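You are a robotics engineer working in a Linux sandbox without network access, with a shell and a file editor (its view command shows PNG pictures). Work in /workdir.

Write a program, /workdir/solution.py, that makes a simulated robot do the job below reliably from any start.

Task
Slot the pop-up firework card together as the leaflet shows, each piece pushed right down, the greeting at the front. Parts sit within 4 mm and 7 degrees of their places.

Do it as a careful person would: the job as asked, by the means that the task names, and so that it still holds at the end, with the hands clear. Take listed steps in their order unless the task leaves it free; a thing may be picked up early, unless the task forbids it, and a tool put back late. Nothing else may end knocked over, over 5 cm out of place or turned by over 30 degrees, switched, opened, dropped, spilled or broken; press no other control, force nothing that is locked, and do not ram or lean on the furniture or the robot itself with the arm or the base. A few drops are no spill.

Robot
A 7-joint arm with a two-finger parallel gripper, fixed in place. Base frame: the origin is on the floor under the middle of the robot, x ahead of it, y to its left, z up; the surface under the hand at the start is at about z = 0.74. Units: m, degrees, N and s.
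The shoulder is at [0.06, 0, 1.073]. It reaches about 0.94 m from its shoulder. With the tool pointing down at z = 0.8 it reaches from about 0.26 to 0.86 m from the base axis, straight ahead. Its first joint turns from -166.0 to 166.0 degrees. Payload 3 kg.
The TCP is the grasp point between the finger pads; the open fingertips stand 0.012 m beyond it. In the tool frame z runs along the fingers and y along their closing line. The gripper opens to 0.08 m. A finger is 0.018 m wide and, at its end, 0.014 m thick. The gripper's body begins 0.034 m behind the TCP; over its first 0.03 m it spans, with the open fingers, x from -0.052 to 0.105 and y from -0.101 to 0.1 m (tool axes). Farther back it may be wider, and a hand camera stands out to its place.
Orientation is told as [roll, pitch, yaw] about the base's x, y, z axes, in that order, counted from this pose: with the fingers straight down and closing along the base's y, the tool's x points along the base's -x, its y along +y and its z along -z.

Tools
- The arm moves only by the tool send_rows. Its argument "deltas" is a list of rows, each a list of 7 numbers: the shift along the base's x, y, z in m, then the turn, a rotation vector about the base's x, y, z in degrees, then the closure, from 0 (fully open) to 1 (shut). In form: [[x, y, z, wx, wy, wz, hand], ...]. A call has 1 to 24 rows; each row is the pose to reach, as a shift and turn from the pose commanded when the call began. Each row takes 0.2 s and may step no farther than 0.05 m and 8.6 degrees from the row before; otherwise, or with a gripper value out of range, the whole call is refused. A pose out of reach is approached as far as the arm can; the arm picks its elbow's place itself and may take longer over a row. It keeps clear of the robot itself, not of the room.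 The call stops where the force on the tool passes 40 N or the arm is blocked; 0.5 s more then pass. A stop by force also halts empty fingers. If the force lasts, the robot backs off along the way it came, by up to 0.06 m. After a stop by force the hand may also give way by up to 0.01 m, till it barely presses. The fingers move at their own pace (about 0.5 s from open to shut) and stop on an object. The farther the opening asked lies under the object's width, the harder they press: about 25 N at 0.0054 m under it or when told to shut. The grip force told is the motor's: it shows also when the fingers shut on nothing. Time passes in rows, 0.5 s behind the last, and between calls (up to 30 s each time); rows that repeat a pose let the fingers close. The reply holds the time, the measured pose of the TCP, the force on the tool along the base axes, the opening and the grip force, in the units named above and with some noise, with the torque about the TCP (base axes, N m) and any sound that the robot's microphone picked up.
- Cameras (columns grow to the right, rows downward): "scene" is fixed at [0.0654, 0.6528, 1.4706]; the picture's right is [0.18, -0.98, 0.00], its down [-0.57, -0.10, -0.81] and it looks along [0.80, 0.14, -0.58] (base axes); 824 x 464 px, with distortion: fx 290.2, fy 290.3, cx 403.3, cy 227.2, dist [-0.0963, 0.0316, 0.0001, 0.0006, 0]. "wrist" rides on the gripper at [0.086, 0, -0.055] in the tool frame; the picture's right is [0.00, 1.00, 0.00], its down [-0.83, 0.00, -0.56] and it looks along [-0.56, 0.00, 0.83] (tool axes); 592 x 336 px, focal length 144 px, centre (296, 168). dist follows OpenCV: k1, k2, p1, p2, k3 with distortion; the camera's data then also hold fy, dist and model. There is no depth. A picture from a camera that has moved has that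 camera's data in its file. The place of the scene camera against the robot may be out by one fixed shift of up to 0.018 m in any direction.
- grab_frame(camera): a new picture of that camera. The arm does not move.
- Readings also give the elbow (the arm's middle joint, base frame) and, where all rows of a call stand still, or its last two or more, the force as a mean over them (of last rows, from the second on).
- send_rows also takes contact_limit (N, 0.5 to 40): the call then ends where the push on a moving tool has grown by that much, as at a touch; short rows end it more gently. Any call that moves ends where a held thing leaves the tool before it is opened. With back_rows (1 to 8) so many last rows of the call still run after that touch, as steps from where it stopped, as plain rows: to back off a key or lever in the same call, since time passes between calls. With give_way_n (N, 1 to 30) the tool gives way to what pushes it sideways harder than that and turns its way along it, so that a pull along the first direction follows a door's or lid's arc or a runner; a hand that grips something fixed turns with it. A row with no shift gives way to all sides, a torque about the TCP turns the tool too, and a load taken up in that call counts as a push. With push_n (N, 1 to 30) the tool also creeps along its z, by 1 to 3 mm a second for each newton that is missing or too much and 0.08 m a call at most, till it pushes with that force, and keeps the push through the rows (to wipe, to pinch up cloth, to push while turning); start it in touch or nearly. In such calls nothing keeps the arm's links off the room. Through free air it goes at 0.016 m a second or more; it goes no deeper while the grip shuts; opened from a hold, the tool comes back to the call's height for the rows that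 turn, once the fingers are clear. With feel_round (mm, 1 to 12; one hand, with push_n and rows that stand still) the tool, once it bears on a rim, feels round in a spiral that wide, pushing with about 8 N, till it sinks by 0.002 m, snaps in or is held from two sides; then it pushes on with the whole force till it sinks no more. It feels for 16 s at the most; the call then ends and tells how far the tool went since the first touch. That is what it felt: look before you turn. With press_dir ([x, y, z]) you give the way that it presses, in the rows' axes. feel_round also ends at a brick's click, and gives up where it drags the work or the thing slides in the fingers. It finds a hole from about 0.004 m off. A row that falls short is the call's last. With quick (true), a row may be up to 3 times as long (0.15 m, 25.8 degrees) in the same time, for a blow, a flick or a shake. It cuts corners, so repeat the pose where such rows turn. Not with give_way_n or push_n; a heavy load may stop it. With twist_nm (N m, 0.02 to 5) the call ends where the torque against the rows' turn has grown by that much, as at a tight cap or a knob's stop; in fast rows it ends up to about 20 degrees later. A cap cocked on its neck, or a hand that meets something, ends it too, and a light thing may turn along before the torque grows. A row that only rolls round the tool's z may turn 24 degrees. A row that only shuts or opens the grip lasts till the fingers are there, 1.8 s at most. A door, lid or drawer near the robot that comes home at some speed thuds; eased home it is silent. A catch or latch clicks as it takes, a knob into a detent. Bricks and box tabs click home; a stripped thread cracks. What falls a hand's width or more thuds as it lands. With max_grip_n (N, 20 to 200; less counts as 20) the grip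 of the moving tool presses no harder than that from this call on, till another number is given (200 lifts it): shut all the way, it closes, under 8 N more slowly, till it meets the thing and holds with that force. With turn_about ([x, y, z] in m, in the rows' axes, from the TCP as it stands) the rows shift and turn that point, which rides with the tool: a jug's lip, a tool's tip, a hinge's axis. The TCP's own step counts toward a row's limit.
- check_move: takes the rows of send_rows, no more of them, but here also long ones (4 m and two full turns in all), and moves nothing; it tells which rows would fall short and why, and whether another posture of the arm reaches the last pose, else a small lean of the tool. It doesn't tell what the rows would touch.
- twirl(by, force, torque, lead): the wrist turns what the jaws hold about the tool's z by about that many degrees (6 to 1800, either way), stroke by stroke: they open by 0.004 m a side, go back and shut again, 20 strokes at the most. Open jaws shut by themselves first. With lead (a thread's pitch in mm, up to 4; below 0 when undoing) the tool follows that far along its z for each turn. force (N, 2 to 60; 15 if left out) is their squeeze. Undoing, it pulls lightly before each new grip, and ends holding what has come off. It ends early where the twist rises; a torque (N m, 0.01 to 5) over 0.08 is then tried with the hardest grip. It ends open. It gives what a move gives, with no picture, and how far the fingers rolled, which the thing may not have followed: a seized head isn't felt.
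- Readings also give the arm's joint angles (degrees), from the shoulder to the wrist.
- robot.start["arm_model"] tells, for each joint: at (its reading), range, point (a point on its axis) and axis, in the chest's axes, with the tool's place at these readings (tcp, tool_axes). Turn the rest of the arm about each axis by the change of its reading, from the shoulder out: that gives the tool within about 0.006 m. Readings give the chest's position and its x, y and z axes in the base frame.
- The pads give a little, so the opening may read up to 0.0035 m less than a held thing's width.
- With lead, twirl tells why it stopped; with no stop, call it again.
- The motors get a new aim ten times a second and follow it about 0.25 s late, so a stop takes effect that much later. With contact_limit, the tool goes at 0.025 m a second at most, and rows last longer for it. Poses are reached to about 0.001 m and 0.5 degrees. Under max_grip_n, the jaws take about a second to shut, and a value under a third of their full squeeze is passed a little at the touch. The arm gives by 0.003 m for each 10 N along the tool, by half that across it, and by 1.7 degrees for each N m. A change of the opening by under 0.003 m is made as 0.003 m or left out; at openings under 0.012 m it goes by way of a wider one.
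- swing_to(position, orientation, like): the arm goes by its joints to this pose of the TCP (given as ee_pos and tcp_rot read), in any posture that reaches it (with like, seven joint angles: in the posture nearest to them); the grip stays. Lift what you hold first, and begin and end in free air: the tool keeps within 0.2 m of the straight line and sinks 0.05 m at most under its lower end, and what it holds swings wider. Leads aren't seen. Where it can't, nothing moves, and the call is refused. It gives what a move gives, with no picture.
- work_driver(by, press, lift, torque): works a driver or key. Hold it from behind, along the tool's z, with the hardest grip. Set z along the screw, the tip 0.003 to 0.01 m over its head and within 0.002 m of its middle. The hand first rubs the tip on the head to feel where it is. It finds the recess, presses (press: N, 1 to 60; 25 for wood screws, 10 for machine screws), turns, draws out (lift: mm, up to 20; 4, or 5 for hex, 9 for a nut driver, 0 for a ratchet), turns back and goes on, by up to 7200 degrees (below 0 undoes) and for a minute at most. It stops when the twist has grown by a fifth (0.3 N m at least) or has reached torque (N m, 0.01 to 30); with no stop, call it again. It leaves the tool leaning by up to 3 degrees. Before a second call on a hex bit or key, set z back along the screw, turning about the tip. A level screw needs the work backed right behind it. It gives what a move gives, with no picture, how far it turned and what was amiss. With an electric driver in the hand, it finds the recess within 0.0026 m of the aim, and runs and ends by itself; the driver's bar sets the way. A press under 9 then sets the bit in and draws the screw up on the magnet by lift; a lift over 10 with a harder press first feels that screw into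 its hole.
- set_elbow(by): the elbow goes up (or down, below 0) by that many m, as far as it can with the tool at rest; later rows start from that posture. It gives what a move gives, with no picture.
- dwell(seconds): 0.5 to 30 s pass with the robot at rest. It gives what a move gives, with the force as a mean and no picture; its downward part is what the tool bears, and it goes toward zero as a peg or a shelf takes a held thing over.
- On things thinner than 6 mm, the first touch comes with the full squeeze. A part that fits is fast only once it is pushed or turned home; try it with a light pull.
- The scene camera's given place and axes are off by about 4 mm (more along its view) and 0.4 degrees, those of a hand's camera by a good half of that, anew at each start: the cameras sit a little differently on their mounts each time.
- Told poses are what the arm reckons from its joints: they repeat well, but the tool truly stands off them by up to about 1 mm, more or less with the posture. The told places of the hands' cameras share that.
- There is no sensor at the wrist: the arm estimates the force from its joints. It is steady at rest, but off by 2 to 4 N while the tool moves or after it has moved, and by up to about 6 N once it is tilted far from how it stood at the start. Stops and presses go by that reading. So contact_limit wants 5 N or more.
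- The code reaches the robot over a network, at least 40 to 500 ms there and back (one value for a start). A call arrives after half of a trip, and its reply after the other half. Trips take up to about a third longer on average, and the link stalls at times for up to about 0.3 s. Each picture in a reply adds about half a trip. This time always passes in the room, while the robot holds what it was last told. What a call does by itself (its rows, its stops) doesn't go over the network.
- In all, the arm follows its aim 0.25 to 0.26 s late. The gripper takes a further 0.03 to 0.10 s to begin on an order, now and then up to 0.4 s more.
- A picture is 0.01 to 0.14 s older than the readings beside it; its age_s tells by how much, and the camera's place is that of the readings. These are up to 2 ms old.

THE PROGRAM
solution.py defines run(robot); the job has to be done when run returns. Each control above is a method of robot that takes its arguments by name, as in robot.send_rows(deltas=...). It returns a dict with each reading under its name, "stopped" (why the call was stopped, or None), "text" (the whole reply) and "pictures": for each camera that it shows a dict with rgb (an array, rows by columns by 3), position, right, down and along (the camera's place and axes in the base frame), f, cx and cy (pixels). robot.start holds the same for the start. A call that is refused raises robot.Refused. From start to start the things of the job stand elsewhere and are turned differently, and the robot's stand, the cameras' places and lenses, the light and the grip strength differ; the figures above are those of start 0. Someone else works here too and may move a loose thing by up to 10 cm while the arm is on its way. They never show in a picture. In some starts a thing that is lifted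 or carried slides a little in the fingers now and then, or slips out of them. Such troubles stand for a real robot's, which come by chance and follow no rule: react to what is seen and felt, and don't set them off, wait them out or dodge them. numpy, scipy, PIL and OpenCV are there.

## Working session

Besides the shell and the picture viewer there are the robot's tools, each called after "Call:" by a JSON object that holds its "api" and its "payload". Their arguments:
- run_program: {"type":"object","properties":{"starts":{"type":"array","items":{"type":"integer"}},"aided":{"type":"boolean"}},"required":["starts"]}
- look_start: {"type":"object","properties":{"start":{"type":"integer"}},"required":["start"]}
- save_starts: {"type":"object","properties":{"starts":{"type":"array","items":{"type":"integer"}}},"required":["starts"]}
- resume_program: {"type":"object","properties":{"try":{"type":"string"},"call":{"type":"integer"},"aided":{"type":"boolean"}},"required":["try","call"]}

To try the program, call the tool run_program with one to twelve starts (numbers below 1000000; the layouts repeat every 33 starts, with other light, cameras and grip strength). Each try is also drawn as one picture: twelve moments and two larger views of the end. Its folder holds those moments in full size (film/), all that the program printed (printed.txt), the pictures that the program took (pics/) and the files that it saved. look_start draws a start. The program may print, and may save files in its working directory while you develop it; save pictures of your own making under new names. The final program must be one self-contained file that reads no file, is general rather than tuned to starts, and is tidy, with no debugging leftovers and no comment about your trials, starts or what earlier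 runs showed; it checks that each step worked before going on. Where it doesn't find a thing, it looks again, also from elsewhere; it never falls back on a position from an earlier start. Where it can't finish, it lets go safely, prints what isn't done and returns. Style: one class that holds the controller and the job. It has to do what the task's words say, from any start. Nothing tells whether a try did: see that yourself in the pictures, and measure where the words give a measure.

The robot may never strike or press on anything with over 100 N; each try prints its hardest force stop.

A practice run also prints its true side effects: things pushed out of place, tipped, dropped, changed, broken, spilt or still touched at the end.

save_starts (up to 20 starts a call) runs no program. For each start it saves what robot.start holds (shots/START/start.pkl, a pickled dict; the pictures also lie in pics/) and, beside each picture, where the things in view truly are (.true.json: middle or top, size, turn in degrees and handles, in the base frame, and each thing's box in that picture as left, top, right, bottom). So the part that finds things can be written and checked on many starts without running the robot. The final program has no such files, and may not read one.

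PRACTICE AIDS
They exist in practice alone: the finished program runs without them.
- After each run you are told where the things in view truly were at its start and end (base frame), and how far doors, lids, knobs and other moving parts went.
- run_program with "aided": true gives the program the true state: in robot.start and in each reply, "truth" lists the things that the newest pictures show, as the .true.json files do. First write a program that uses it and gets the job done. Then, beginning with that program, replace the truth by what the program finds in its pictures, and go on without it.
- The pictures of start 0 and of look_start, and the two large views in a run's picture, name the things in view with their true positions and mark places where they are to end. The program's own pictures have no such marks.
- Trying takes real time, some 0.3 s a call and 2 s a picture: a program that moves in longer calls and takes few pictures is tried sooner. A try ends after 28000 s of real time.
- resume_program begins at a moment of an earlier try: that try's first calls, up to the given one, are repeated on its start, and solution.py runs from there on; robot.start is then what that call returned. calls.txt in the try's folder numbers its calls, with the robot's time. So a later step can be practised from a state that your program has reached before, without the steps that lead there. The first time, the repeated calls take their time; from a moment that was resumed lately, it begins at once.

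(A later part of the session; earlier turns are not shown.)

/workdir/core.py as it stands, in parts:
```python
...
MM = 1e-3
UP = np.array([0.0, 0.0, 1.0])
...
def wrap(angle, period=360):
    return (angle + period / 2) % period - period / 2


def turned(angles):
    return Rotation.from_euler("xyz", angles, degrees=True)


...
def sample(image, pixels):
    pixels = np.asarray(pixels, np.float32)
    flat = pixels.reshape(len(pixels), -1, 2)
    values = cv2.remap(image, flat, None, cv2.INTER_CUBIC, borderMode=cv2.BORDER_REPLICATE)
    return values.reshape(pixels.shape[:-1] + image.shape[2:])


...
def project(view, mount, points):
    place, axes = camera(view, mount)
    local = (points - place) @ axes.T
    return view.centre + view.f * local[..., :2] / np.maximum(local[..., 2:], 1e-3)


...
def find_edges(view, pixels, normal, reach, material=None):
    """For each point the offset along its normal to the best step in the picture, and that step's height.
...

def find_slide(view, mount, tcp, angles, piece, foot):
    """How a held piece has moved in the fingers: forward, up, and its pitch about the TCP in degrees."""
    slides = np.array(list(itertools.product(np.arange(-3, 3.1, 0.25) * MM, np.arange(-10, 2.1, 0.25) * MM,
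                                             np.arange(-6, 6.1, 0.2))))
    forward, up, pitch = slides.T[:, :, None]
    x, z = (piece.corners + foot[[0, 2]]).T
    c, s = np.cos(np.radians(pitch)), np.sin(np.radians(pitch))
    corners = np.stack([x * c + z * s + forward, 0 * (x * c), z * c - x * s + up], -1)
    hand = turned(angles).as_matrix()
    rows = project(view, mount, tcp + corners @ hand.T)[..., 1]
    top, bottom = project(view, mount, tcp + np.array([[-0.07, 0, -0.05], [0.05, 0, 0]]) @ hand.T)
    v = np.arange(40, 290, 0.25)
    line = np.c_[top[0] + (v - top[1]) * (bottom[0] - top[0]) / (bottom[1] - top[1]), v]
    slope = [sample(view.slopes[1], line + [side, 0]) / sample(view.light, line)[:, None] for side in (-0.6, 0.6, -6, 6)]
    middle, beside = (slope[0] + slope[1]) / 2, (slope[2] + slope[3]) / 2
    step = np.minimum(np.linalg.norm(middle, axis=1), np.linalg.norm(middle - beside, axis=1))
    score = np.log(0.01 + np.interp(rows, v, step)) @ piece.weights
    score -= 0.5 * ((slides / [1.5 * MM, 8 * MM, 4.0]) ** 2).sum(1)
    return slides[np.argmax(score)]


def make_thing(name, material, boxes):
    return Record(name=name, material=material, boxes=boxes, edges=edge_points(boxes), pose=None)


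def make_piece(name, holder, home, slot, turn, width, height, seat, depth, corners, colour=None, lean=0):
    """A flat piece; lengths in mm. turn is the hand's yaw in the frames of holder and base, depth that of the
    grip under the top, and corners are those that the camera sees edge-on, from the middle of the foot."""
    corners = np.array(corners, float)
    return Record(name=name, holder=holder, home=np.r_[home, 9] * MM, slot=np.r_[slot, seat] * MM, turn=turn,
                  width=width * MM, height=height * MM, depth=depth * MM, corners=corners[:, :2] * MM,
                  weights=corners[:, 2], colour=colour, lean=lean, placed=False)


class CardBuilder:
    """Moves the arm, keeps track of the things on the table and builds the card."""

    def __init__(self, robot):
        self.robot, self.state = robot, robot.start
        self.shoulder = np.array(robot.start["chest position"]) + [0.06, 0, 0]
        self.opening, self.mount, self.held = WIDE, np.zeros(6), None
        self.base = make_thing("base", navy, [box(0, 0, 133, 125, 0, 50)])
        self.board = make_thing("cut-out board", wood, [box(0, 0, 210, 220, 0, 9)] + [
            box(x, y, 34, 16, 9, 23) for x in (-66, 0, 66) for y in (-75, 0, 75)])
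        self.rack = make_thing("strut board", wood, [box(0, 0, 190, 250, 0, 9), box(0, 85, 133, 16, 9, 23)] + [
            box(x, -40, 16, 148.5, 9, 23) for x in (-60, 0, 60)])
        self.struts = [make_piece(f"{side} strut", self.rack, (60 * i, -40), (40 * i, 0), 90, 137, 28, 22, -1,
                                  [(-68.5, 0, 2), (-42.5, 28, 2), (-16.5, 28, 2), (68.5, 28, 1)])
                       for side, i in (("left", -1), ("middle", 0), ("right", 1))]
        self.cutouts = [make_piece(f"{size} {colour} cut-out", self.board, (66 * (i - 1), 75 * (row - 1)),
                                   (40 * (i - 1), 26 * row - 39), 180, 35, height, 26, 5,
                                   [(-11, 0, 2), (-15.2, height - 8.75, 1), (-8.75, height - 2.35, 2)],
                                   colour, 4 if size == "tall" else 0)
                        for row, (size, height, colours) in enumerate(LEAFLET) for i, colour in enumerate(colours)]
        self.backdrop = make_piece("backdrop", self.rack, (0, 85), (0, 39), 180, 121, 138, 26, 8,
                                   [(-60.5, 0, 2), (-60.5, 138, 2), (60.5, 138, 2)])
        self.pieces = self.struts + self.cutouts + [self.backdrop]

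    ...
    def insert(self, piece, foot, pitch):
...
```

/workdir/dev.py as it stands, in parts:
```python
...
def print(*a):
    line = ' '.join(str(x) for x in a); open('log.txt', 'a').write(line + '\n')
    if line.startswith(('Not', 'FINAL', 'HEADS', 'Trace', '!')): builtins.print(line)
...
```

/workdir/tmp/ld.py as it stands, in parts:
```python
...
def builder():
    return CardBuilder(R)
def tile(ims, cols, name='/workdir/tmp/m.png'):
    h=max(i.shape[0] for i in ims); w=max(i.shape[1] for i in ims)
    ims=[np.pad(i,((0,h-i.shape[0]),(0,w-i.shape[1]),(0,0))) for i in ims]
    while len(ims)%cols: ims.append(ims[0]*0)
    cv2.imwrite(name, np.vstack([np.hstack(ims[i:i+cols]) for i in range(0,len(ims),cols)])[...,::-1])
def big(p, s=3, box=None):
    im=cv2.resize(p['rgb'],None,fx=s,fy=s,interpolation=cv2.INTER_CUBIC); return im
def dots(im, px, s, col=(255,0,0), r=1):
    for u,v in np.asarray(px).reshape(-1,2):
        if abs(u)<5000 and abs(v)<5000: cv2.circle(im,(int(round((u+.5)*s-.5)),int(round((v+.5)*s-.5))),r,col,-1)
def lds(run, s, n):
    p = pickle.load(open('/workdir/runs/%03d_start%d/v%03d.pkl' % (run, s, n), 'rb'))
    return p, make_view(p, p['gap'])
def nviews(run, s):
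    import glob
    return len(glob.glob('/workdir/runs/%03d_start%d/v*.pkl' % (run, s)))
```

Call:
{"api": "run_program", "payload": {"starts": [6,1], "aided": true}}

```text
start 6: the program ran to its end; ended at 438 s after 398 calls; force stops 0; side effects: pu burst10 is still touched; picture: runs/013_start6/film.png
truly, at the start (base frame, m): pop-up card base middle [0.57, 0.3, 0.765], turned 146.0 degrees; slotted card strut middle [0.68, 0.161, 0.763], turned 33.0 degrees; slotted card strut middle [0.713, 0.111, 0.763], turned 33.0 degrees; slotted card strut middle [0.746, 0.061, 0.763], turned 33.0 degrees; short firework cut-out middle [0.316, 0.445, 0.781], turned -38.0 degrees; short firework cut-out middle [0.368, 0.405, 0.781], turned -38.0 degrees; short firework cut-out middle [0.264, 0.486, 0.781], turned -38.0 degrees; medium firework cut-out middle [0.414, 0.464, 0.794], turned -38.0 degrees; medium firework cut-out middle [0.31, 0.545, 0.794], turned -38.0 degrees; medium firework cut-out middle [0.362, 0.504, 0.794], turned -38.0 degrees; tall firework cut-out middle [0.358, 0.606, 0.807], turned -38.0 degrees; tall firework cut-out middle [0.462, 0.524, 0.807], turned -38.0 degrees; tall firework cut-out middle [0.41, 0.565, 0.807], turned -38.0 degrees; night sky backdrop middle [0.815, 0.178, 0.818], turned -57.0 degrees; cut-out board middle [0.362, 0.504, 0.751], turned -38.0 degrees; pop-up card leaflet middle [0.792, 0.538, 0.873], turned -57.0 degrees
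truly, at the end (base frame, m): pop-up card base middle [0.567, 0.3, 0.765], turned -37.0 degrees; slotted card strut middle [0.536, 0.324, 0.776], turned 53.0 degrees; slotted card strut middle [0.568, 0.299, 0.776], turned 53.0 degrees; slotted card strut middle [0.599, 0.275, 0.776], turned 53.0 degrees; short firework cut-out middle [0.512, 0.293, 0.798], turned -37.0 degrees; short firework cut-out middle [0.544, 0.268, 0.798], turned -38.0 degrees; short firework cut-out middle [0.576, 0.245, 0.798], turned -37.0 degrees; medium firework cut-out middle [0.526, 0.315, 0.852], turned -37.0 degrees; medium firework cut-out middle [0.311, 0.545, 0.794], turned -38.0 degrees; medium firework cut-out middle [0.363, 0.504, 0.794], turned -38.0 degrees; tall firework cut-out middle [0.358, 0.605, 0.807], turned -38.0 degrees; tall firework cut-out middle [0.462, 0.524, 0.807], turned -38.0 degrees; tall firework cut-out middle [0.41, 0.565, 0.807], turned -38.0 degrees; night sky backdrop middle [0.815, 0.179, 0.818], turned -57.0 degrees; cut-out board middle [0.363, 0.504, 0.751], turned -38.0 degrees; strut board middle [0.745, 0.134, 0.751], turned -57.0 degrees
Not finished: the medium yellow cut-out does not go into its slots.

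start 1: the program ran to its end; ended at 854 s after 617 calls; force stops 0; side effects: none; picture: runs/013_start1/film.png
truly, at the start (base frame, m): pop-up card base middle [0.513, 0.348, 0.765], turned -117.0 degrees; slotted card strut middle [0.698, 0.258, 0.763], turned 21.0 degrees; slotted card strut middle [0.719, 0.202, 0.763], turned 21.0 degrees; slotted card strut middle [0.74, 0.146, 0.763], turned 21.0 degrees; short firework cut-out middle [0.297, 0.53, 0.781], turned -45.0 degrees; short firework cut-out middle [0.344, 0.484, 0.781], turned -45.0 degrees; short firework cut-out middle [0.25, 0.577, 0.781], turned -45.0 degrees; medium firework cut-out middle [0.397, 0.537, 0.794], turned -45.0 degrees; medium firework cut-out middle [0.303, 0.63, 0.794], turned -45.0 degrees; medium firework cut-out middle [0.35, 0.583, 0.794], turned -45.0 degrees; tall firework cut-out middle [0.358, 0.684, 0.807], turned -45.0 degrees; tall firework cut-out middle [0.451, 0.591, 0.807], turned -45.0 degrees; tall firework cut-out middle [0.404, 0.638, 0.807], turned -45.0 degrees; night sky backdrop middle [0.834, 0.245, 0.818], turned -69.0 degrees; cut-out board middle [0.35, 0.583, 0.751], turned -45.0 degrees
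truly, at the end (base frame, m): pop-up card base middle [0.514, 0.349, 0.765], turned -45.0 degrees; slotted card strut middle [0.485, 0.377, 0.776], turned 45.0 degrees; slotted card strut middle [0.514, 0.349, 0.776], turned 45.0 degrees; slotted card strut middle [0.542, 0.32, 0.776], turned 45.0 degrees; short firework cut-out middle [0.458, 0.349, 0.798], turned -45.0 degrees; short firework cut-out middle [0.486, 0.321, 0.798], turned -45.0 degrees; short firework cut-out middle [0.514, 0.293, 0.798], turned -45.0 degrees; medium firework cut-out middle [0.474, 0.366, 0.811], turned -45.0 degrees; medium firework cut-out middle [0.504, 0.339, 0.811], turned -45.0 degrees; medium firework cut-out middle [0.534, 0.313, 0.811], turned -45.0 degrees; tall firework cut-out middle [0.492, 0.384, 0.824], turned -45.0 degrees; tall firework cut-out middle [0.52, 0.355, 0.824], turned -45.0 degrees; tall firework cut-out middle [0.548, 0.327, 0.824], turned -45.0 degrees; night sky backdrop middle [0.541, 0.376, 0.835], turned -45.0 degrees; strut board middle [0.757, 0.216, 0.751], turned -69.0 degrees; cut-out board middle [0.349, 0.583, 0.751], turned -45.0 degrees
HEADS 0.49(+2.3,+1.0) 0.48(+0.4,+2.1) 0.51(+0.4,-0.7) 0.71(+1.1,-5.8) 0.63(+0.8,+0.2) 0.58(-0.5,+4.1) 0.00(-0.0,+0.0) 0.89(+0.6,-7.9) 0.00(-0.0,+0.0)
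FINAL -39,-1/0 1,0/0 41,-1/0 | +1,-1/0 +1,-1/0 +1,-1/0 +1,-3/5 +1,-1/0 +1,+1/5 +1,-4/5 +1,-5/5 +1,-5/5 bd +1,-1/0
```

```bash
cd /workdir && grep -v "track.*True" runs/013_start1/log.txt | cut -c1-170; echo; tail -40 runs/013_start6/log.txt | cut -c1-170
```

```text
 locate base True [  0.515   0.349 242.998] (array([1.7, 1.4]), -0.0)
 mount [ 0.79  -1.417  0.772 -0.032 -0.104 -0.259]
 locate cut-out board True [  0.349   0.584 135.039] (array([-1.1,  1.4]), -180.0)
 locate strut board True [  0.756   0.217 290.61 ] (array([-0.6,  1.2]), -0.4)
 greeting -1 1.815
 greeting 1 0.972
 slide base [  0.513   0.349 243.056] -> [  0.513   0.349 315.083] [0.065 0.    0.044] 90
 greeting -1 1.752
left strut clock 88.7 call 47
   foot [  0.23    0.    -28.001]
   slide [-0.5   0.25  0.2 ]
   insert True off [-0.1  0.3  0.4] [-0.1 -0.2 -0.1] [2.9, 1.0, 4.0]
   CARD -39,0/0 |  
middle strut clock 142.7 call 89
   foot [ -0.086   0.    -29.1  ]
   slide [-0.25  0.75  0.4 ]
   insert True off [ 0.1 -0.2 -0.1] [-0.2 -0.3 -0.2] [1.1, 0.9, 5.5]
   CARD -38,0/0 1,0/0 |  
right strut clock 195.1 call 128
   foot [ -0.189   0.    -28.198]
   slide [-0.5  0.5  0.2]
   insert True off [ 0.3 -0.2  0.1] [ 0.1 -0.1 -0.1] [2.7, 0.7, 2.6]
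   CARD -38,0/0 2,0/0 41,0/0 |  
short pink cut-out clock 249.8 call 169
   foot [ -0.143   0.    -59.   ]
   slide [-0.25  0.75  0.8 ]
   insert True off [-0.5 -0.7 -0. ] [0.2 0.  0.1] [3.7, 1.6, 0.8]
   CARD -38,-1/0 1,-1/0 41,-1/0 | +1,-1/0 
short yellow cut-out clock 303.5 call 210
   foot [  0.229   0.    -58.498]
   slide [-0.25  0.    1.  ]
   insert True off [ 0.1 -0.3 -0.2] [ 0.   0.1 -0.1] [3.6, 1.3, 5.1]
   CARD -38,-1/0 2,0/0 41,-1/0 | +2,-1/0 +2,-1/0 
short teal cut-out clock 357.1 call 252
   foot [  0.548   0.    -58.298]
   slide [-0.25 -0.25  1.2 ]
   insert True off [ 0.  -0.5 -0.2] [-0.2  0.3 -0.1] [2.9, 1.2, 4.3]
   CARD -39,-1/0 2,0/0 41,0/0 | +1,-1/0 +2,-1/0 +4,-1/5 
medium yellow cut-out clock 412.6 call 293
   foot [  0.354   0.    -84.998]
   slide [ 0.   -0.25  0.2 ]
   insert True off [-0.7  0.2  0.2] [-0.3 -0.1  0.1] [2.9, 0.3, 3.2]
   CARD -39,-1/0 2,0/0 41,0/0 | +1,+0/0 +2,-0/0 +4,-1/5 +1,-0/0 
medium teal cut-out clock 466.2 call 335
   foot [  0.5   0.  -84.4]
   slide [0.25 0.25 0.4 ]
   insert True off [-0.4 -0.5  0.3] [0.1 0.3 0.1] [3.3, 1.3, 1.6]
   CARD -39,-1/0 1,-1/0 41,0/0 | +1,+0/0 +2,-1/0 +4,-1/5 +1,-0/0 +2,-1/0 
medium pink cut-out clock 519.5 call 376
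   foot [  0.293   0.    -85.   ]
   slide [ 0.   -0.25  0.  ]
   insert True off [ 0.1  0.2 -0.1] [ 0.1 -0.2  0.1] [4.1, 1.1, 2.3]
   CARD -39,-1/0 2,-2/0 42,-1/0 | +1,-0/0 +2,-1/0 +1,-1/0 +1,-1/0 +2,-1/0 +2,-1/0 
tall teal cut-out clock 571.5 call 416
   foot [   0.696    0.    -111.398]
   slide [-0.25  1.    1.8 ]
   insert True off [ 0.1 -0.2 -0.5] [-0.1 -0.4 -0.1] [2.3, 0.8, 5.1]
   CARD -40,0/0 1,-1/0 40,-1/0 | +0,-1/0 +1,-1/0 +1,-1/0 +0,-3/5 -0,-1/0 +0,-0/0 +0,-3/4 
tall pink cut-out clock 630.6 call 460
   foot [  -0.752    0.    -110.097]
   slide [-0.25  0.5   1.6 ]
   insert True off [-0.2  0.1  0. ] [-0.1  0.2  0.3] [2.9, 1.2, 3.4]
   CARD -39,1/0 1,0/0 41,-1/0 | +1,-0/0 +1,-0/0 +1,+0/0 +1,-2/5 +1,-1/0 +1,-0/0 +1,-4/5 +1,-4/5 
tall yellow cut-out clock 687.1 call 502
   foot [  -0.634    0.    -111.198]
   slide [-0.25  0.    0.2 ]
   insert True off [-0.2 -0.4 -0.1] [-0.3  0.3 -0.2] [4.2, 3.8, -1.4]
   CARD -37,0/0 2,-1/0 43,-1/0 | +2,+1/0 +2,-0/0 +2,-0/0 +3,-2/5 +1,-0/0 +1,+2/5 +2,-3/5 +2,-4/5 +3,-4/5 
backdrop clock 741.8 call 543
 slide strut board [  0.756   0.218 290.666] -> [  0.72    0.206 290.666] [-0.    -0.085  0.025] 90
   foot [  -0.439    0.    -129.299]
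   slide [-0.5  0.5  0.2]
   insert True off [-0.2 -0.5 -0.1] [ 0.1 -0.3 -0.4] [3.0, 0.4, 2.6]
   CARD -39,-1/0 1,0/0 41,-1/0 | +1,-0/0 +1,-1/0 +1,-1/0 +1,-3/5 +1,-1/0 +1,+1/5 +1,-4/5 +1,-5/5 +1,-5/5 bd +1,-1/0
 slide strut board [  0.719   0.206 290.776] -> [  0.756   0.217 290.61 ] [-0.    -0.085  0.025] 90
HEADS 0.49(+2.3,+1.0) 0.48(+0.4,+2.1) 0.51(+0.4,-0.7) 0.71(+1.1,-5.8) 0.63(+0.8,+0.2) 0.58(-0.5,+4.1) 0.00(-0.0,+0.0) 0.89(+0.6,-7.9) 0.00(-0.0,+0.0)
FINAL -39,-1/0 1,0/0 41,-1/0 | +1,-1/0 +1,-1/0 +1,-1/0 +1,-3/5 +1,-1/0 +1,+1/5 +1,-4/5 +1,-5/5 +1,-5/5 bd +1,-1/0
cpu 9.91356609

   insert True off [ 0.1 -0.5 -0.1] [0.2 0.2 0.1] [-0.4, 0.4, 2.3]
   CARD -39,0/0 1,0/0 40,0/0 | +1,+1/0 +1,-0/0 
short teal cut-out clock 305.4 call 266
  track v038 cut-out board True 0.69 [ 0.27 -0.34 -0.07] (array([-0.1, -0.2]), -0.2)
   foot [  0.238   0.    -58.599]
  track v039 base True 0.82 [ 0.21 -0.33  0.3 ] (array([-0.2,  0.3]), -0.3)
  track v040 base True 0.77 [-0.07  0.25 -0.16] (array([-0.3,  0.5]), -0.4)
   slide [-0.25  0.5   0.6 ]
   insert True off [ 0.1 -0.3  0. ] [ 0.   0.1 -0.1] [0.2, 0.7, 2.5]
   CARD -39,0/0 1,0/0 40,-1/0 | +1,+1/0 +1,-0/0 +0,+0/0 
medium yellow cut-out clock 347.3 call 306
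  track v042 cut-out board True 0.74 [0.07 0.52 0.07] (array([0. , 0.3]), -0.2)
   foot [ -1.121   0.    -84.994]
  track v043 base True 0.94 [-0.06 -0.48 -0.  ] (array([-0.3,  0. ]), -0.4)
  track v044 base True 0.93 [0.12 0.19 0.03] (array([-0.2,  0.2]), -0.4)
   slide [2.75 2.   4.6 ]
   insert False off [1.1 0.3 5.8] [-0.3  0.4  0.1] [-1.9, 0.3, 15.8]
  track v045 base False 0.94 [-2.01  0.21  0.36] (array([-0.2, -0.6]), -0.0)
  track v046 base True 0.95 [0.08 0.22 0.06] (array([-0.1, -0.4]), 0.0)
  track v047 base True 0.93 [-0.03 -0.35 -0.07] (array([-0.2, -0.7]), -0.1)
   slide [3.  2.  4.6]
   STOP stopped in row 2: the force on the tool changed by as much as was aske [0.528 0.315 0.869] [-0.7, -0.3, 0.5]
   insert False off [ 0.3 -0.1 18.1] [0.  0.1 0.2] [-0.7, -0.3, 0.5]
  track v048 base True 0.95 [-0.2  -0.13  0.38] (array([-0.4,  0.2]), 0.3)
  track v049 base True 0.93 [-0.35 -0.26 -0.  ] (array([-0.7, -0.1]), 0.3)
   slide [2.75 2.   4.2 ]
   STOP stopped in row 2: the force on the tool changed by as much as was aske [0.527 0.315 0.869] [-0.1, -1.1, 1.6]
   insert False off [ 0.1 -0.1 18. ] [ 0.2 -0.2 -0. ] [-0.1, -1.1, 1.6]
  track v050 base True 0.93 [-0.18 -0.08  0.13] (array([-0.9, -0.2]), -0.5)
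  track v051 base True 0.93 [-0.04  0.16 -0.03] (array([-0.9, -0. ]), -0.6)
   slide [3.  2.  4.2]
   STOP stopped in row 2: the force on the tool changed by as much as was aske [0.527 0.315 0.869] [-0.4, -0.3, 1.0]
   insert False off [ 0.6  0.1 18.2] [-0.2 -0.2 -0. ] [-0.4, -0.3, 1.0]
  track v052 base True 0.94 [-0.2  -0.34  0.12] (array([-0.1, -0.4]), -0.4)
  track v053 base True 0.95 [ 0.33 -0.13  0.02] (array([ 0.2, -0.5]), -0.4)
   slide [0.  1.  2.6]
   STOP stopped in row 3: the force on the tool changed by as much as was aske [0.527 0.315 0.873] [0.2, 1.4, 1.3]
   insert False off [ 0.1  0.3 22.1] [-0.1 -0.2 -0.2] [0.2, 1.4, 1.3]
Not finished: the medium yellow cut-out does not go into its slots.
cpu 8.313977079
```

View /workdir/runs/013_start1/film.png

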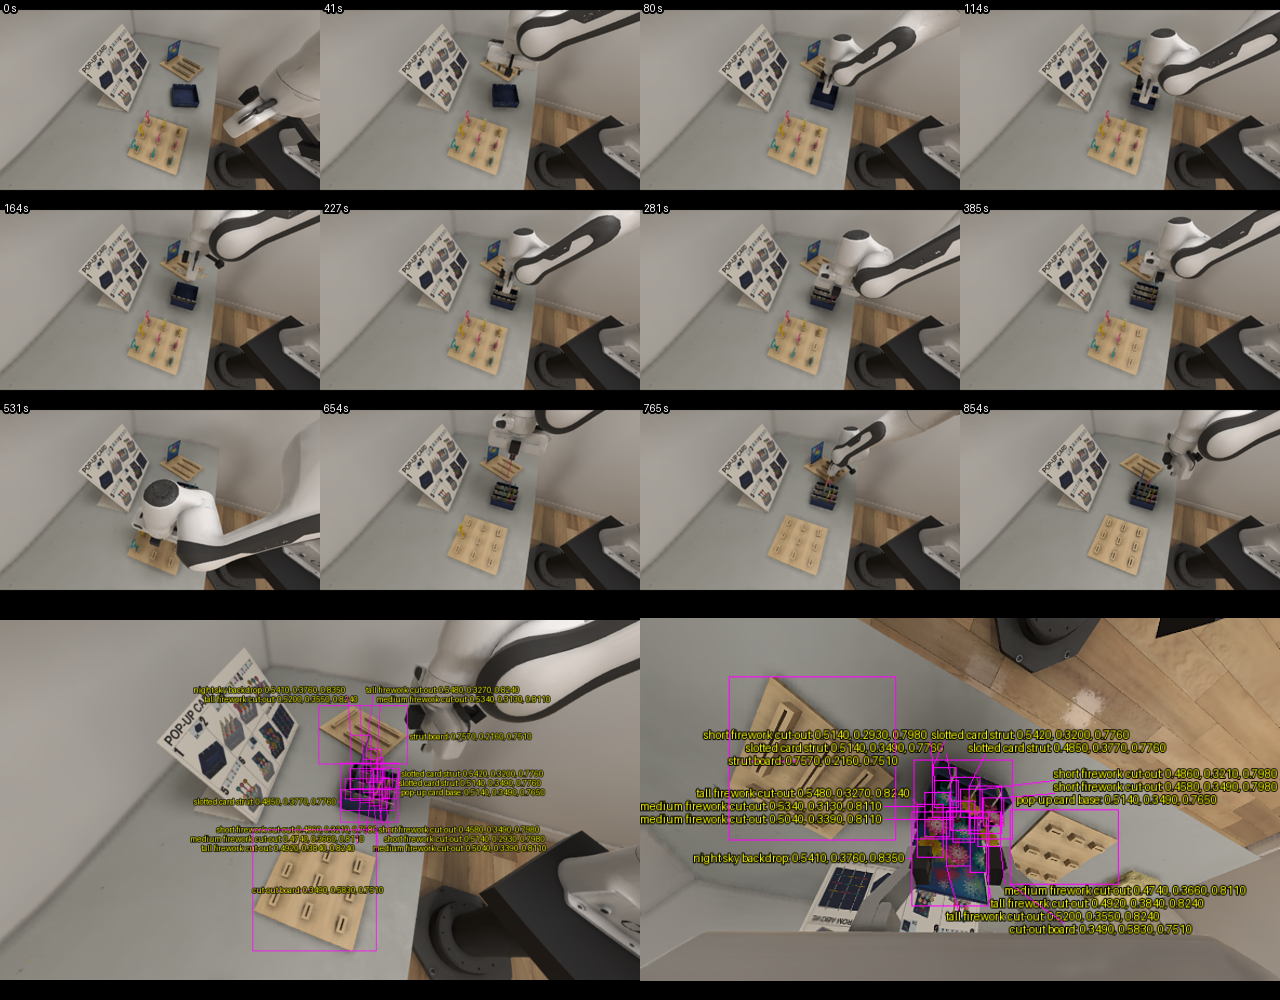

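```bash
cd /workdir && cat > tmp/held.py <<'E'
import sys; sys.path.insert(0,'/workdir/tmp')
from ld import *
def true_slide(p, b):
    piece=[q for q in b.pieces if q.name==p['held']][0]
    hand=turned(p['rot']); exp=np.array(p['ee'])+hand.apply(p['foot']+piece.height/2*UP)
    t=min(p['truth'],key=lambda t:np.linalg.norm(np.array(t['centre'])-exp))
    return piece, hand.inv().apply(np.array(t['centre'])-exp)*1e3, t
if __name__=='__main__':
    b=builder(); run,s=int(sys.argv[1]),int(sys.argv[2])
    for n in range(nviews(run,s)):
        p,v=lds(run,s,n)
        if p['held']:
            piece,d,t=true_slide(p,b); print(n,p['held'],d.round(1),t['tilt'],round(wrap(t['yaw']-p['rot'][2],180),1),p['gap'])
E
python3 tmp/held.py 13 6; python3 - <<'E'
import sys; sys.path.insert(0,'/workdir/tmp')
from ld import *
ims=[]
for s,n in ((6,39),(6,40),(6,43),(6,44),(6,46),(6,47)):
    p,v=lds(13,s,n); ims.append(cv2.resize(p['rgb'][20:290,251:341],None,fx=3.5,fy=3.5,interpolation=cv2.INTER_CUBIC))
tile(ims,6)
print(p['truth'][0])
E
```

```text
19 left strut [0.9 0.4 0.1] 0 0.0 0.0023
20 left strut [ 0.5  0.6 -0. ] 0 0.0 0.0023
23 middle strut [ 0.4 -0.1  0.1] 1 -0.4 0.0023
24 middle strut [0.4 0.2 0.3] 0 0.0 0.0023
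27 right strut [ 0.7  0.3 -0.1] 0 -0.4 0.0023
28 right strut [ 0.1 -0.2 -0.6] 0 -0.4 0.0023
31 short pink cut-out [ 0.6 -0.1  0.4] 1 0.4 0.0025
32 short pink cut-out [ 0.1 -0.2 -0.7] 1 -0.1 0.0025
35 short yellow cut-out [-0.3 -0.3  0.7] 0 -0.4 0.0025
36 short yellow cut-out [-0.8 -0.4 -0. ] 0 -0.5 0.0025
39 short teal cut-out [ 0.  -0.2 -0.1] 0 -0.5 0.0025
40 short teal cut-out [-0.1 -0.3 -0.4] 0 -0.5 0.0025
43 medium yellow cut-out [-0.1 -0.8 -2.9] 0 0.4 0.0025
44 medium yellow cut-out [ 1.1 -0.4 -6.2] 0 -0.5 0.0023
45 medium yellow cut-out [ 0.7 -0.2 -6.5] 1 0.4 0.0023
46 medium yellow cut-out [ 0.9 -0.5 -6.2] 1 -0.2 0.0023
47 medium yellow cut-out [ 0.5 -0.1 -6.2] 1 0.4 0.0023
48 medium yellow cut-out [ 0.6 -0.6 -6.3] 1 0.3 0.0023
49 medium yellow cut-out [ 0.8 -0.  -6.4] 1 -0.2 0.0023
50 medium yellow cut-out [ 1.1  0.6 -5.7] 1 -0.2 0.0023
51 medium yellow cut-out [ 1.6 -0.1 -6.4] 1 0.3 0.0023
52 medium yellow cut-out [  0.7   0.5 -10.4] 1 0.6 0.0023
53 medium yellow cut-out [  1.    0.2 -10.3] 2 -0.4 0.0023
{'name': 'pop-up card base', 'centre': [0.568, 0.301, 0.765], 'size': [0.133, 0.125, 0.05], 'yaw': -38.0, 'tilt': 0, 'foot_top_z': [0.74, 0.79]}
```

View /workdir/tmp/m.png

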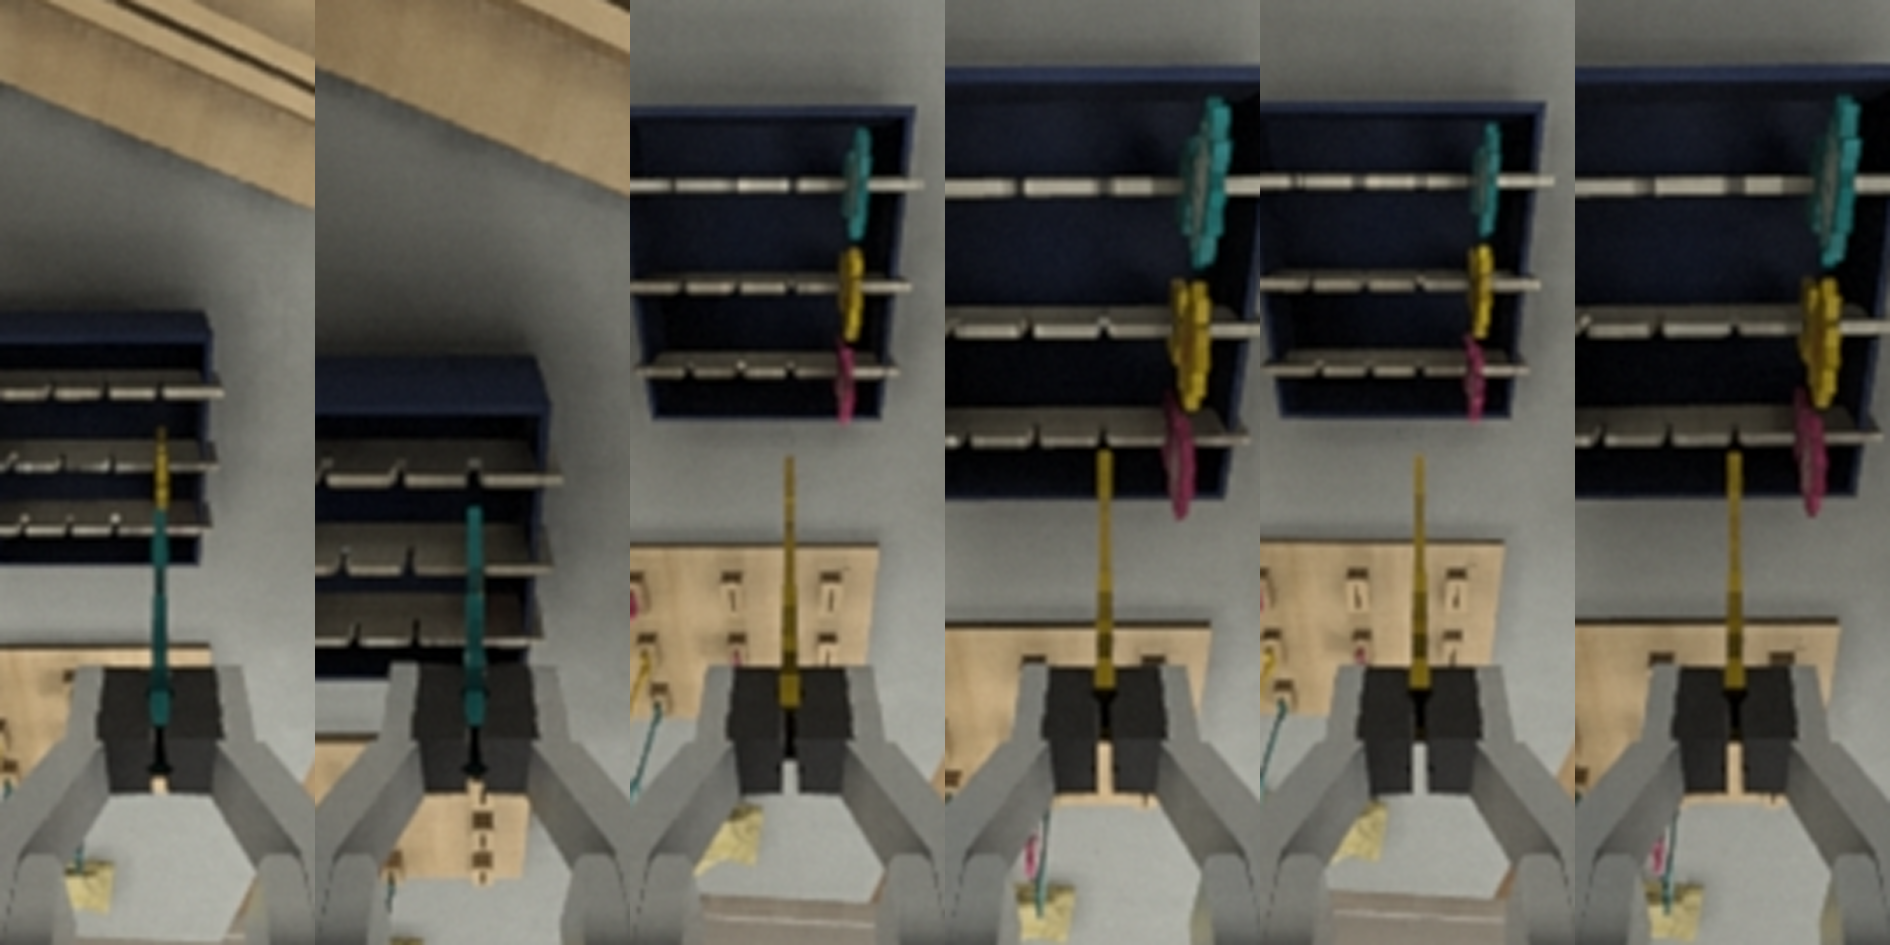

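```bash
cd /workdir && python3 tmp/held.py 13 1 | awk '{printf "%s %s %s; ", $1,$2,$3}'; python3 - <<'E'
import sys; sys.path.insert(0,'/workdir/tmp')
from ld import *
b=builder()
ims=[]
for s,n in ((6,19),(6,20),(1,21),(1,22),(1,25),(1,54),(1,57),(1,58),(1,66),(1,67),(1,68),(1,69)):
    p,v=lds(13,s,n)
    if not p['held']: continue
    piece=[q for q in b.pieces if q.name==p['held']][0]
    im=big(p,3)
    c=np.c_[piece.corners[:,0],0*piece.corners[:,0],piece.corners[:,1]]+p['foot']
    px=project(v,p['mount'],np.array(p['ee'])+turned(p['rot']).apply(c))
    dots(im,px+[8,0],3,r=2)
    ims.append(im[0:1000,266*3:326*3])
tile(ims,len(ims))
E
```

```text
17 left strut; 18 left strut; 21 middle strut; 22 middle strut; 25 right strut; 26 right strut; 29 short pink; 30 short pink; 33 short yellow; 34 short yellow; 37 short teal; 38 short teal; 41 medium yellow; 42 medium yellow; 45 medium teal; 46 medium teal; 49 medium pink; 50 medium pink; 53 tall teal; 54 tall teal; 57 tall pink; 58 tall pink; 61 tall yellow; 62 tall yellow; 67 backdrop [-1.9; 68 backdrop [-1.8; 
```

View /workdir/tmp/m.png

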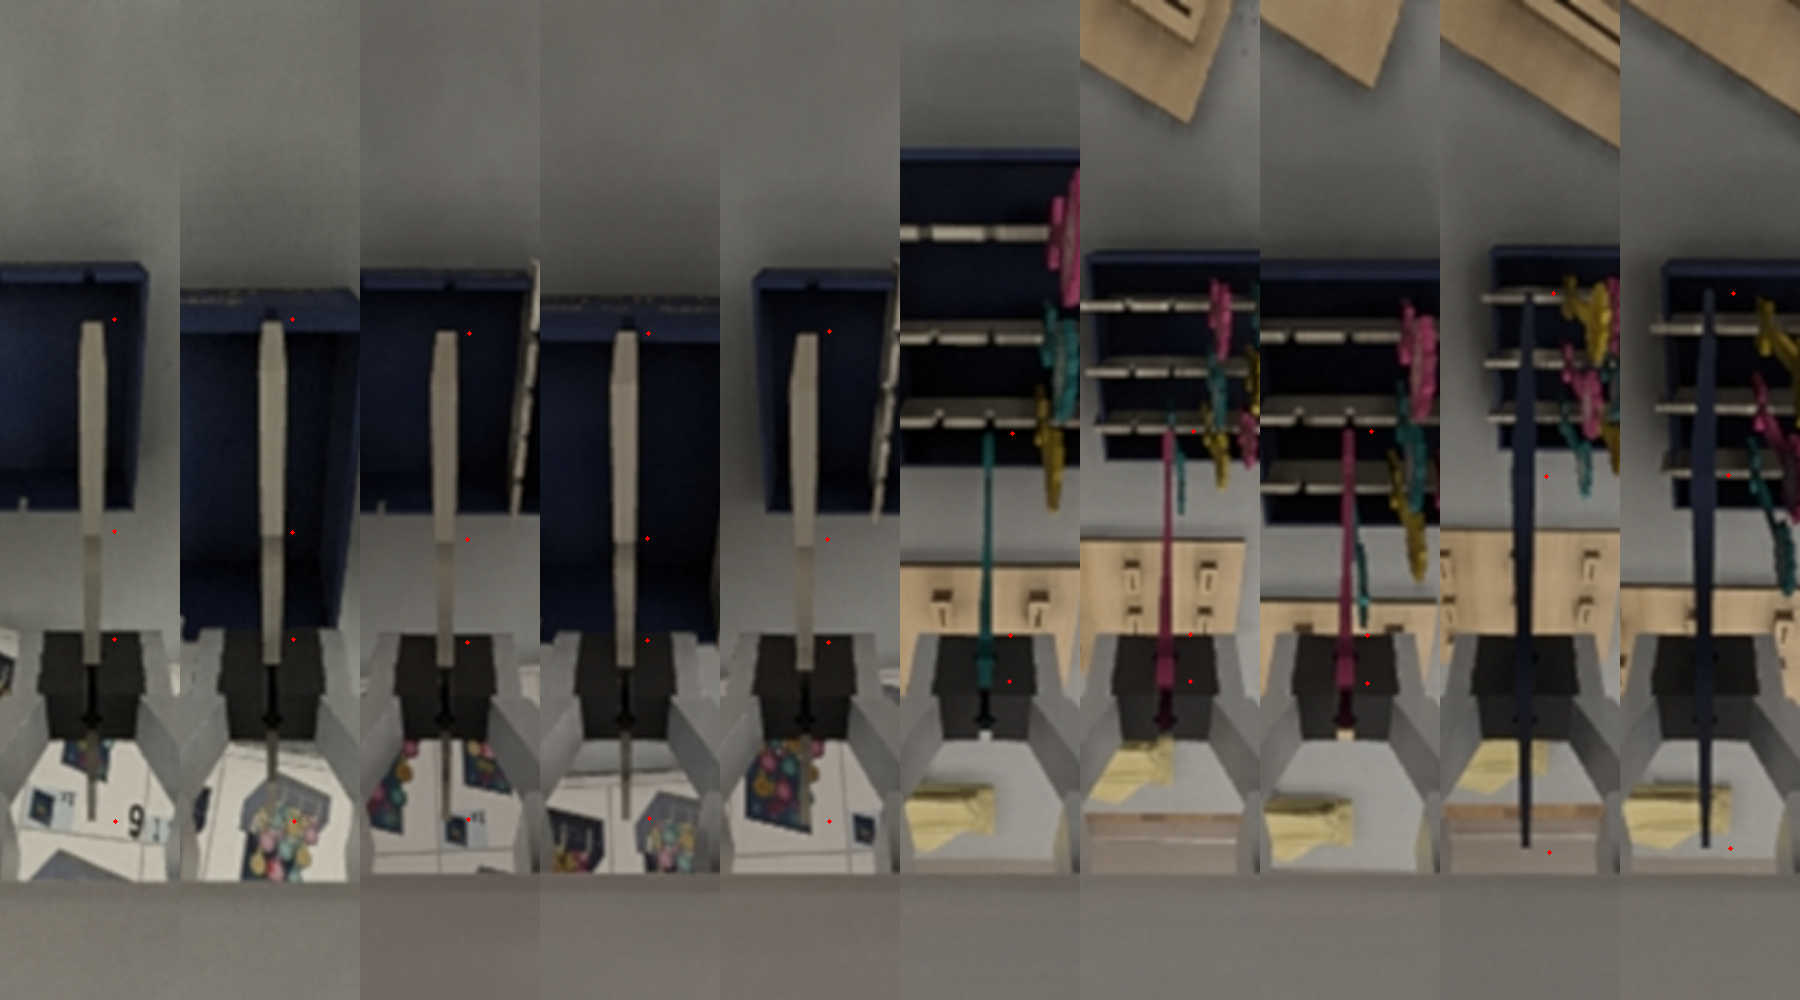

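```bash
cd /workdir && python3 - <<'E'
s=open('core.py').read()
old=s[s.index("def find_slide"):s.index("def make_thing")]
new='''def find_slide(view, mount, tcp, angles, piece, foot):
    """How a held piece has moved in the fingers: forward, up, and its pitch about the TCP in degrees.

    The camera sees the piece edge-on, as a strip whose two ends tell this.
    """
    def ends(slide):
        moved = turned((0, slide[2], 0)).apply(piece.ends + foot) + [slide[0], 0, slide[1]]
        return project(view, mount, tcp + turned(angles).apply(moved))

    def alike(rgb):
        size = np.linalg.norm(rgb, axis=-1) + 1e-6
        cosine = rgb @ colour / size / np.linalg.norm(colour)
        return np.clip((cosine - 0.94) / 0.04, 0, 1) * np.clip(4 - 4 * np.abs(np.log(size / np.linalg.norm(colour))), 0, 1)

    spread, slide = np.array([0.6 * MM, 5 * MM, 2.0]), np.array([0, -3 * MM, 0])
    seen = ends(slide)
    way = (seen[1] - seen[0]) / np.linalg.norm(seen[1] - seen[0])
    colour = np.median(sample(view.rgb, np.linspace(seen[0] + 12 * way, seen[1] - 16 * way, 30)), 0)
    for reach, material in ((18, alike), (1.75, None)):
        seen = seen + find_edges(view, seen, np.array([-way, way]), reach, material)[0][:, None] * [-way, way]
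    for _ in range(3):
        slopes = np.array([(ends(slide + 0.1 * step) - ends(slide)) @ way * 10 for step in np.diag(spread)]).T
        miss = (seen - ends(slide)) @ way + slopes @ (slide / spread)
        slide = spread * (slopes.T @ np.linalg.solve(slopes @ slopes.T + 0.2 ** 2 * np.eye(2), miss))
    return slide


'''
s=s.replace(old,new)
old=s[s.index("def make_piece"):s.index("class CardBuilder")]
new='''def make_piece(name, holder, home, slot, turn, width, height, seat, depth, ends, colour=None, lean=0):
    """A flat piece; lengths in mm. turn is the hand's yaw in the frames of holder and base, depth that of the
    grip under the top, and ends are the corners between which the camera sees it, from the middle of the foot."""
    return Record(name=name, holder=holder, home=np.r_[home, 9] * MM, slot=np.r_[slot, seat] * MM, turn=turn,
                  width=width * MM, height=height * MM, depth=depth * MM, ends=np.insert(ends, 1, 0, axis=1) * MM,
                  colour=colour, lean=lean, placed=False)


'''
s=s.replace(old,new)
s=s.replace("[(-68.5, 0, 2), (-42.5, 28, 2), (-16.5, 28, 2), (68.5, 28, 1)])","[(-68.5, 0), (-9, 28)])")
s=s.replace("[(-11, 0, 2), (-15.2, height - 8.75, 1), (-8.75, height - 2.35, 2)],","[(-11, 0), (-8.75, height - 2.35)],")
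s=s.replace("[(-60.5, 0, 2), (-60.5, 138, 2), (60.5, 138, 2)])","[(-60.5, 0), (60.5, 138)])")
open('core.py','w').write(s)
E
cat > tmp/t8.py <<'E'
import sys; sys.path.insert(0,'/workdir/tmp')
from held import *
b=builder()
for a in sys.argv[1:]:
    run,s=map(int,a.split(':'))
    for n in range(nviews(run,s)):
        p,v=lds(run,s,n)
        if p['held']:
            piece,d,t=true_slide(p,b)
            sl=find_slide(v,p['mount'],np.array(p['ee']),np.array(p['rot']),piece,p['foot'])
            c=p['foot']+piece.height/2*UP
            e=(turned((0,sl[2],0)).apply(c)+[sl[0],0,sl[1]]-c)*1e3
            print(s,n,p['held'][:14].ljust(14),'true',d[[0,2]].round(1),t['tilt'],'est',e[[0,2]].round(1),'%.1f'%sl[2])
E
python3 tmp/t8.py 13:6 13:1
```

```text
6 19 left strut     true [0.9 0.1] 0 est [0.7 0. ] -1.3
6 20 left strut     true [ 0.5 -0. ] 0 est [ 0.6 -0. ] -1.2
6 23 middle strut   true [0.4 0.1] 1 est [0.  0.5] -0.0
6 24 middle strut   true [0.4 0.3] 0 est [-0.4 -0.1] 0.7
6 27 right strut    true [ 0.7 -0.1] 0 est [ 0.2 -0.1] -0.4
6 28 right strut    true [ 0.1 -0.6] 0 est [ 0.3 -0.5] -0.6
6 31 short pink cut true [0.6 0.4] 1 est [-0.3  0.7] 0.6
6 32 short pink cut true [ 0.1 -0.7] 1 est [-0.4  0.1] 0.7
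6 35 short yellow c true [-0.3  0.7] 0 est [-0.4 -0.1] 0.9
6 36 short yellow c true [-0.8 -0. ] 0 est [-0.4 -0.4] 0.8
6 39 short teal cut true [ 0.  -0.1] 0 est [-0.4 -0. ] 0.7
6 40 short teal cut true [-0.1 -0.4] 0 est [-0.3  0.3] 0.6
6 43 medium yellow  true [-0.1 -2.9] 0 est [-0.1 -2.2] 0.1
6 44 medium yellow  true [ 1.1 -6.2] 0 est [ 0.3 -5.7] -0.4
6 45 medium yellow  true [ 0.7 -6.5] 1 est [ 0.7 -5.5] -1.0
6 46 medium yellow  true [ 0.9 -6.2] 1 est [ 0.5 -5.6] -0.8
6 47 medium yellow  true [ 0.5 -6.2] 1 est [ 0.5 -5.6] -0.8
6 48 medium yellow  true [ 0.6 -6.3] 1 est [ 0.5 -5.8] -0.8
6 49 medium yellow  true [ 0.8 -6.4] 1 est [ 0.7 -5.9] -1.0
6 50 medium yellow  true [ 1.1 -5.7] 1 est [ 0.7 -5.1] -1.1
6 51 medium yellow  true [ 1.6 -6.4] 1 est [ 0.7 -5.6] -1.1
6 52 medium yellow  true [  0.7 -10.4] 1 est [ 0.8 -9.4] -1.2
6 53 medium yellow  true [  1.  -10.3] 2 est [ 0.8 -9.5] -1.3
1 17 left strut     true [ 0.7 -0.6] 1 est [0.6 0.1] -1.2
1 18 left strut     true [-0.6 -0.6] 1 est [-0.3 -0.4] 0.5
1 21 middle strut   true [-0.1 -0.3] 0 est [-0.3  0.1] 0.5
1 22 middle strut   true [-0.4  0.4] 0 est [-0.2  0.4] 0.4
1 25 right strut    true [0.7 0.1] 1 est [0.5 0.8] -1.0
1 26 right strut    true [-0.5 -0.4] 1 est [-0.2 -0.3] 0.4
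1 29 short pink cut true [-1.4  0.3] 0 est [-0.3  0.8] 0.6
1 30 short pink cut true [-1.4  0.1] 0 est [-0.3  0.5] 0.6
1 33 short yellow c true [-1.1  0. ] 0 est [-0.3  0.1] 0.6
1 34 short yellow c true [-1.6 -0.1] 1 est [-0.4 -0.1] 0.8
1 37 short teal cut true [-0.6 -0.2] 0 est [-0.3  0.1] 0.7
1 38 short teal cut true [-1.3 -0.7] 1 est [-0.6 -0.4] 1.1
1 41 medium yellow  true [-1.6 -0.3] 0 est [-0.4  0.1] 0.5
1 42 medium yellow  true [-1.5 -0.6] 0 est [-0.  -0.2] 0.0
1 45 medium teal cu true [-0.9 -0.3] 0 est [-0.2  0.2] 0.3
1 46 medium teal cu true [-1.  -0.6] 0 est [0.  0.2] -0.0
1 49 medium pink cu true [-1.8 -0.2] 0 est [-0.2 -0. ] 0.3
1 50 medium pink cu true [-1.6 -0. ] 0 est [ 0.2 -0.2] -0.2
1 53 tall teal cut- true [-0.1  0.7] 0 est [-5.4  1.1] 5.6
1 54 tall teal cut- true [-0.4  0.9] 0 est [0.2 1.1] -0.2
1 57 tall pink cut- true [-1.2 -0. ] 0 est [-0.8  0.7] 0.9
1 58 tall pink cut- true [-0.4 -0.7] 0 est [-0.   0.5] 0.0
1 61 tall yellow cu true [-1.6 -0.2] 0 est [-2.4  0. ] 2.5
1 62 tall yellow cu true [-1.4 -0. ] 0 est [-0.5 -0.1] 0.5
1 67 backdrop       true [-1.9  0.1] 0 est [-1.2  0.4] 1.1
1 68 backdrop       true [-1.8  0.4] 0 est [-0.6  0.7] 0.5
```

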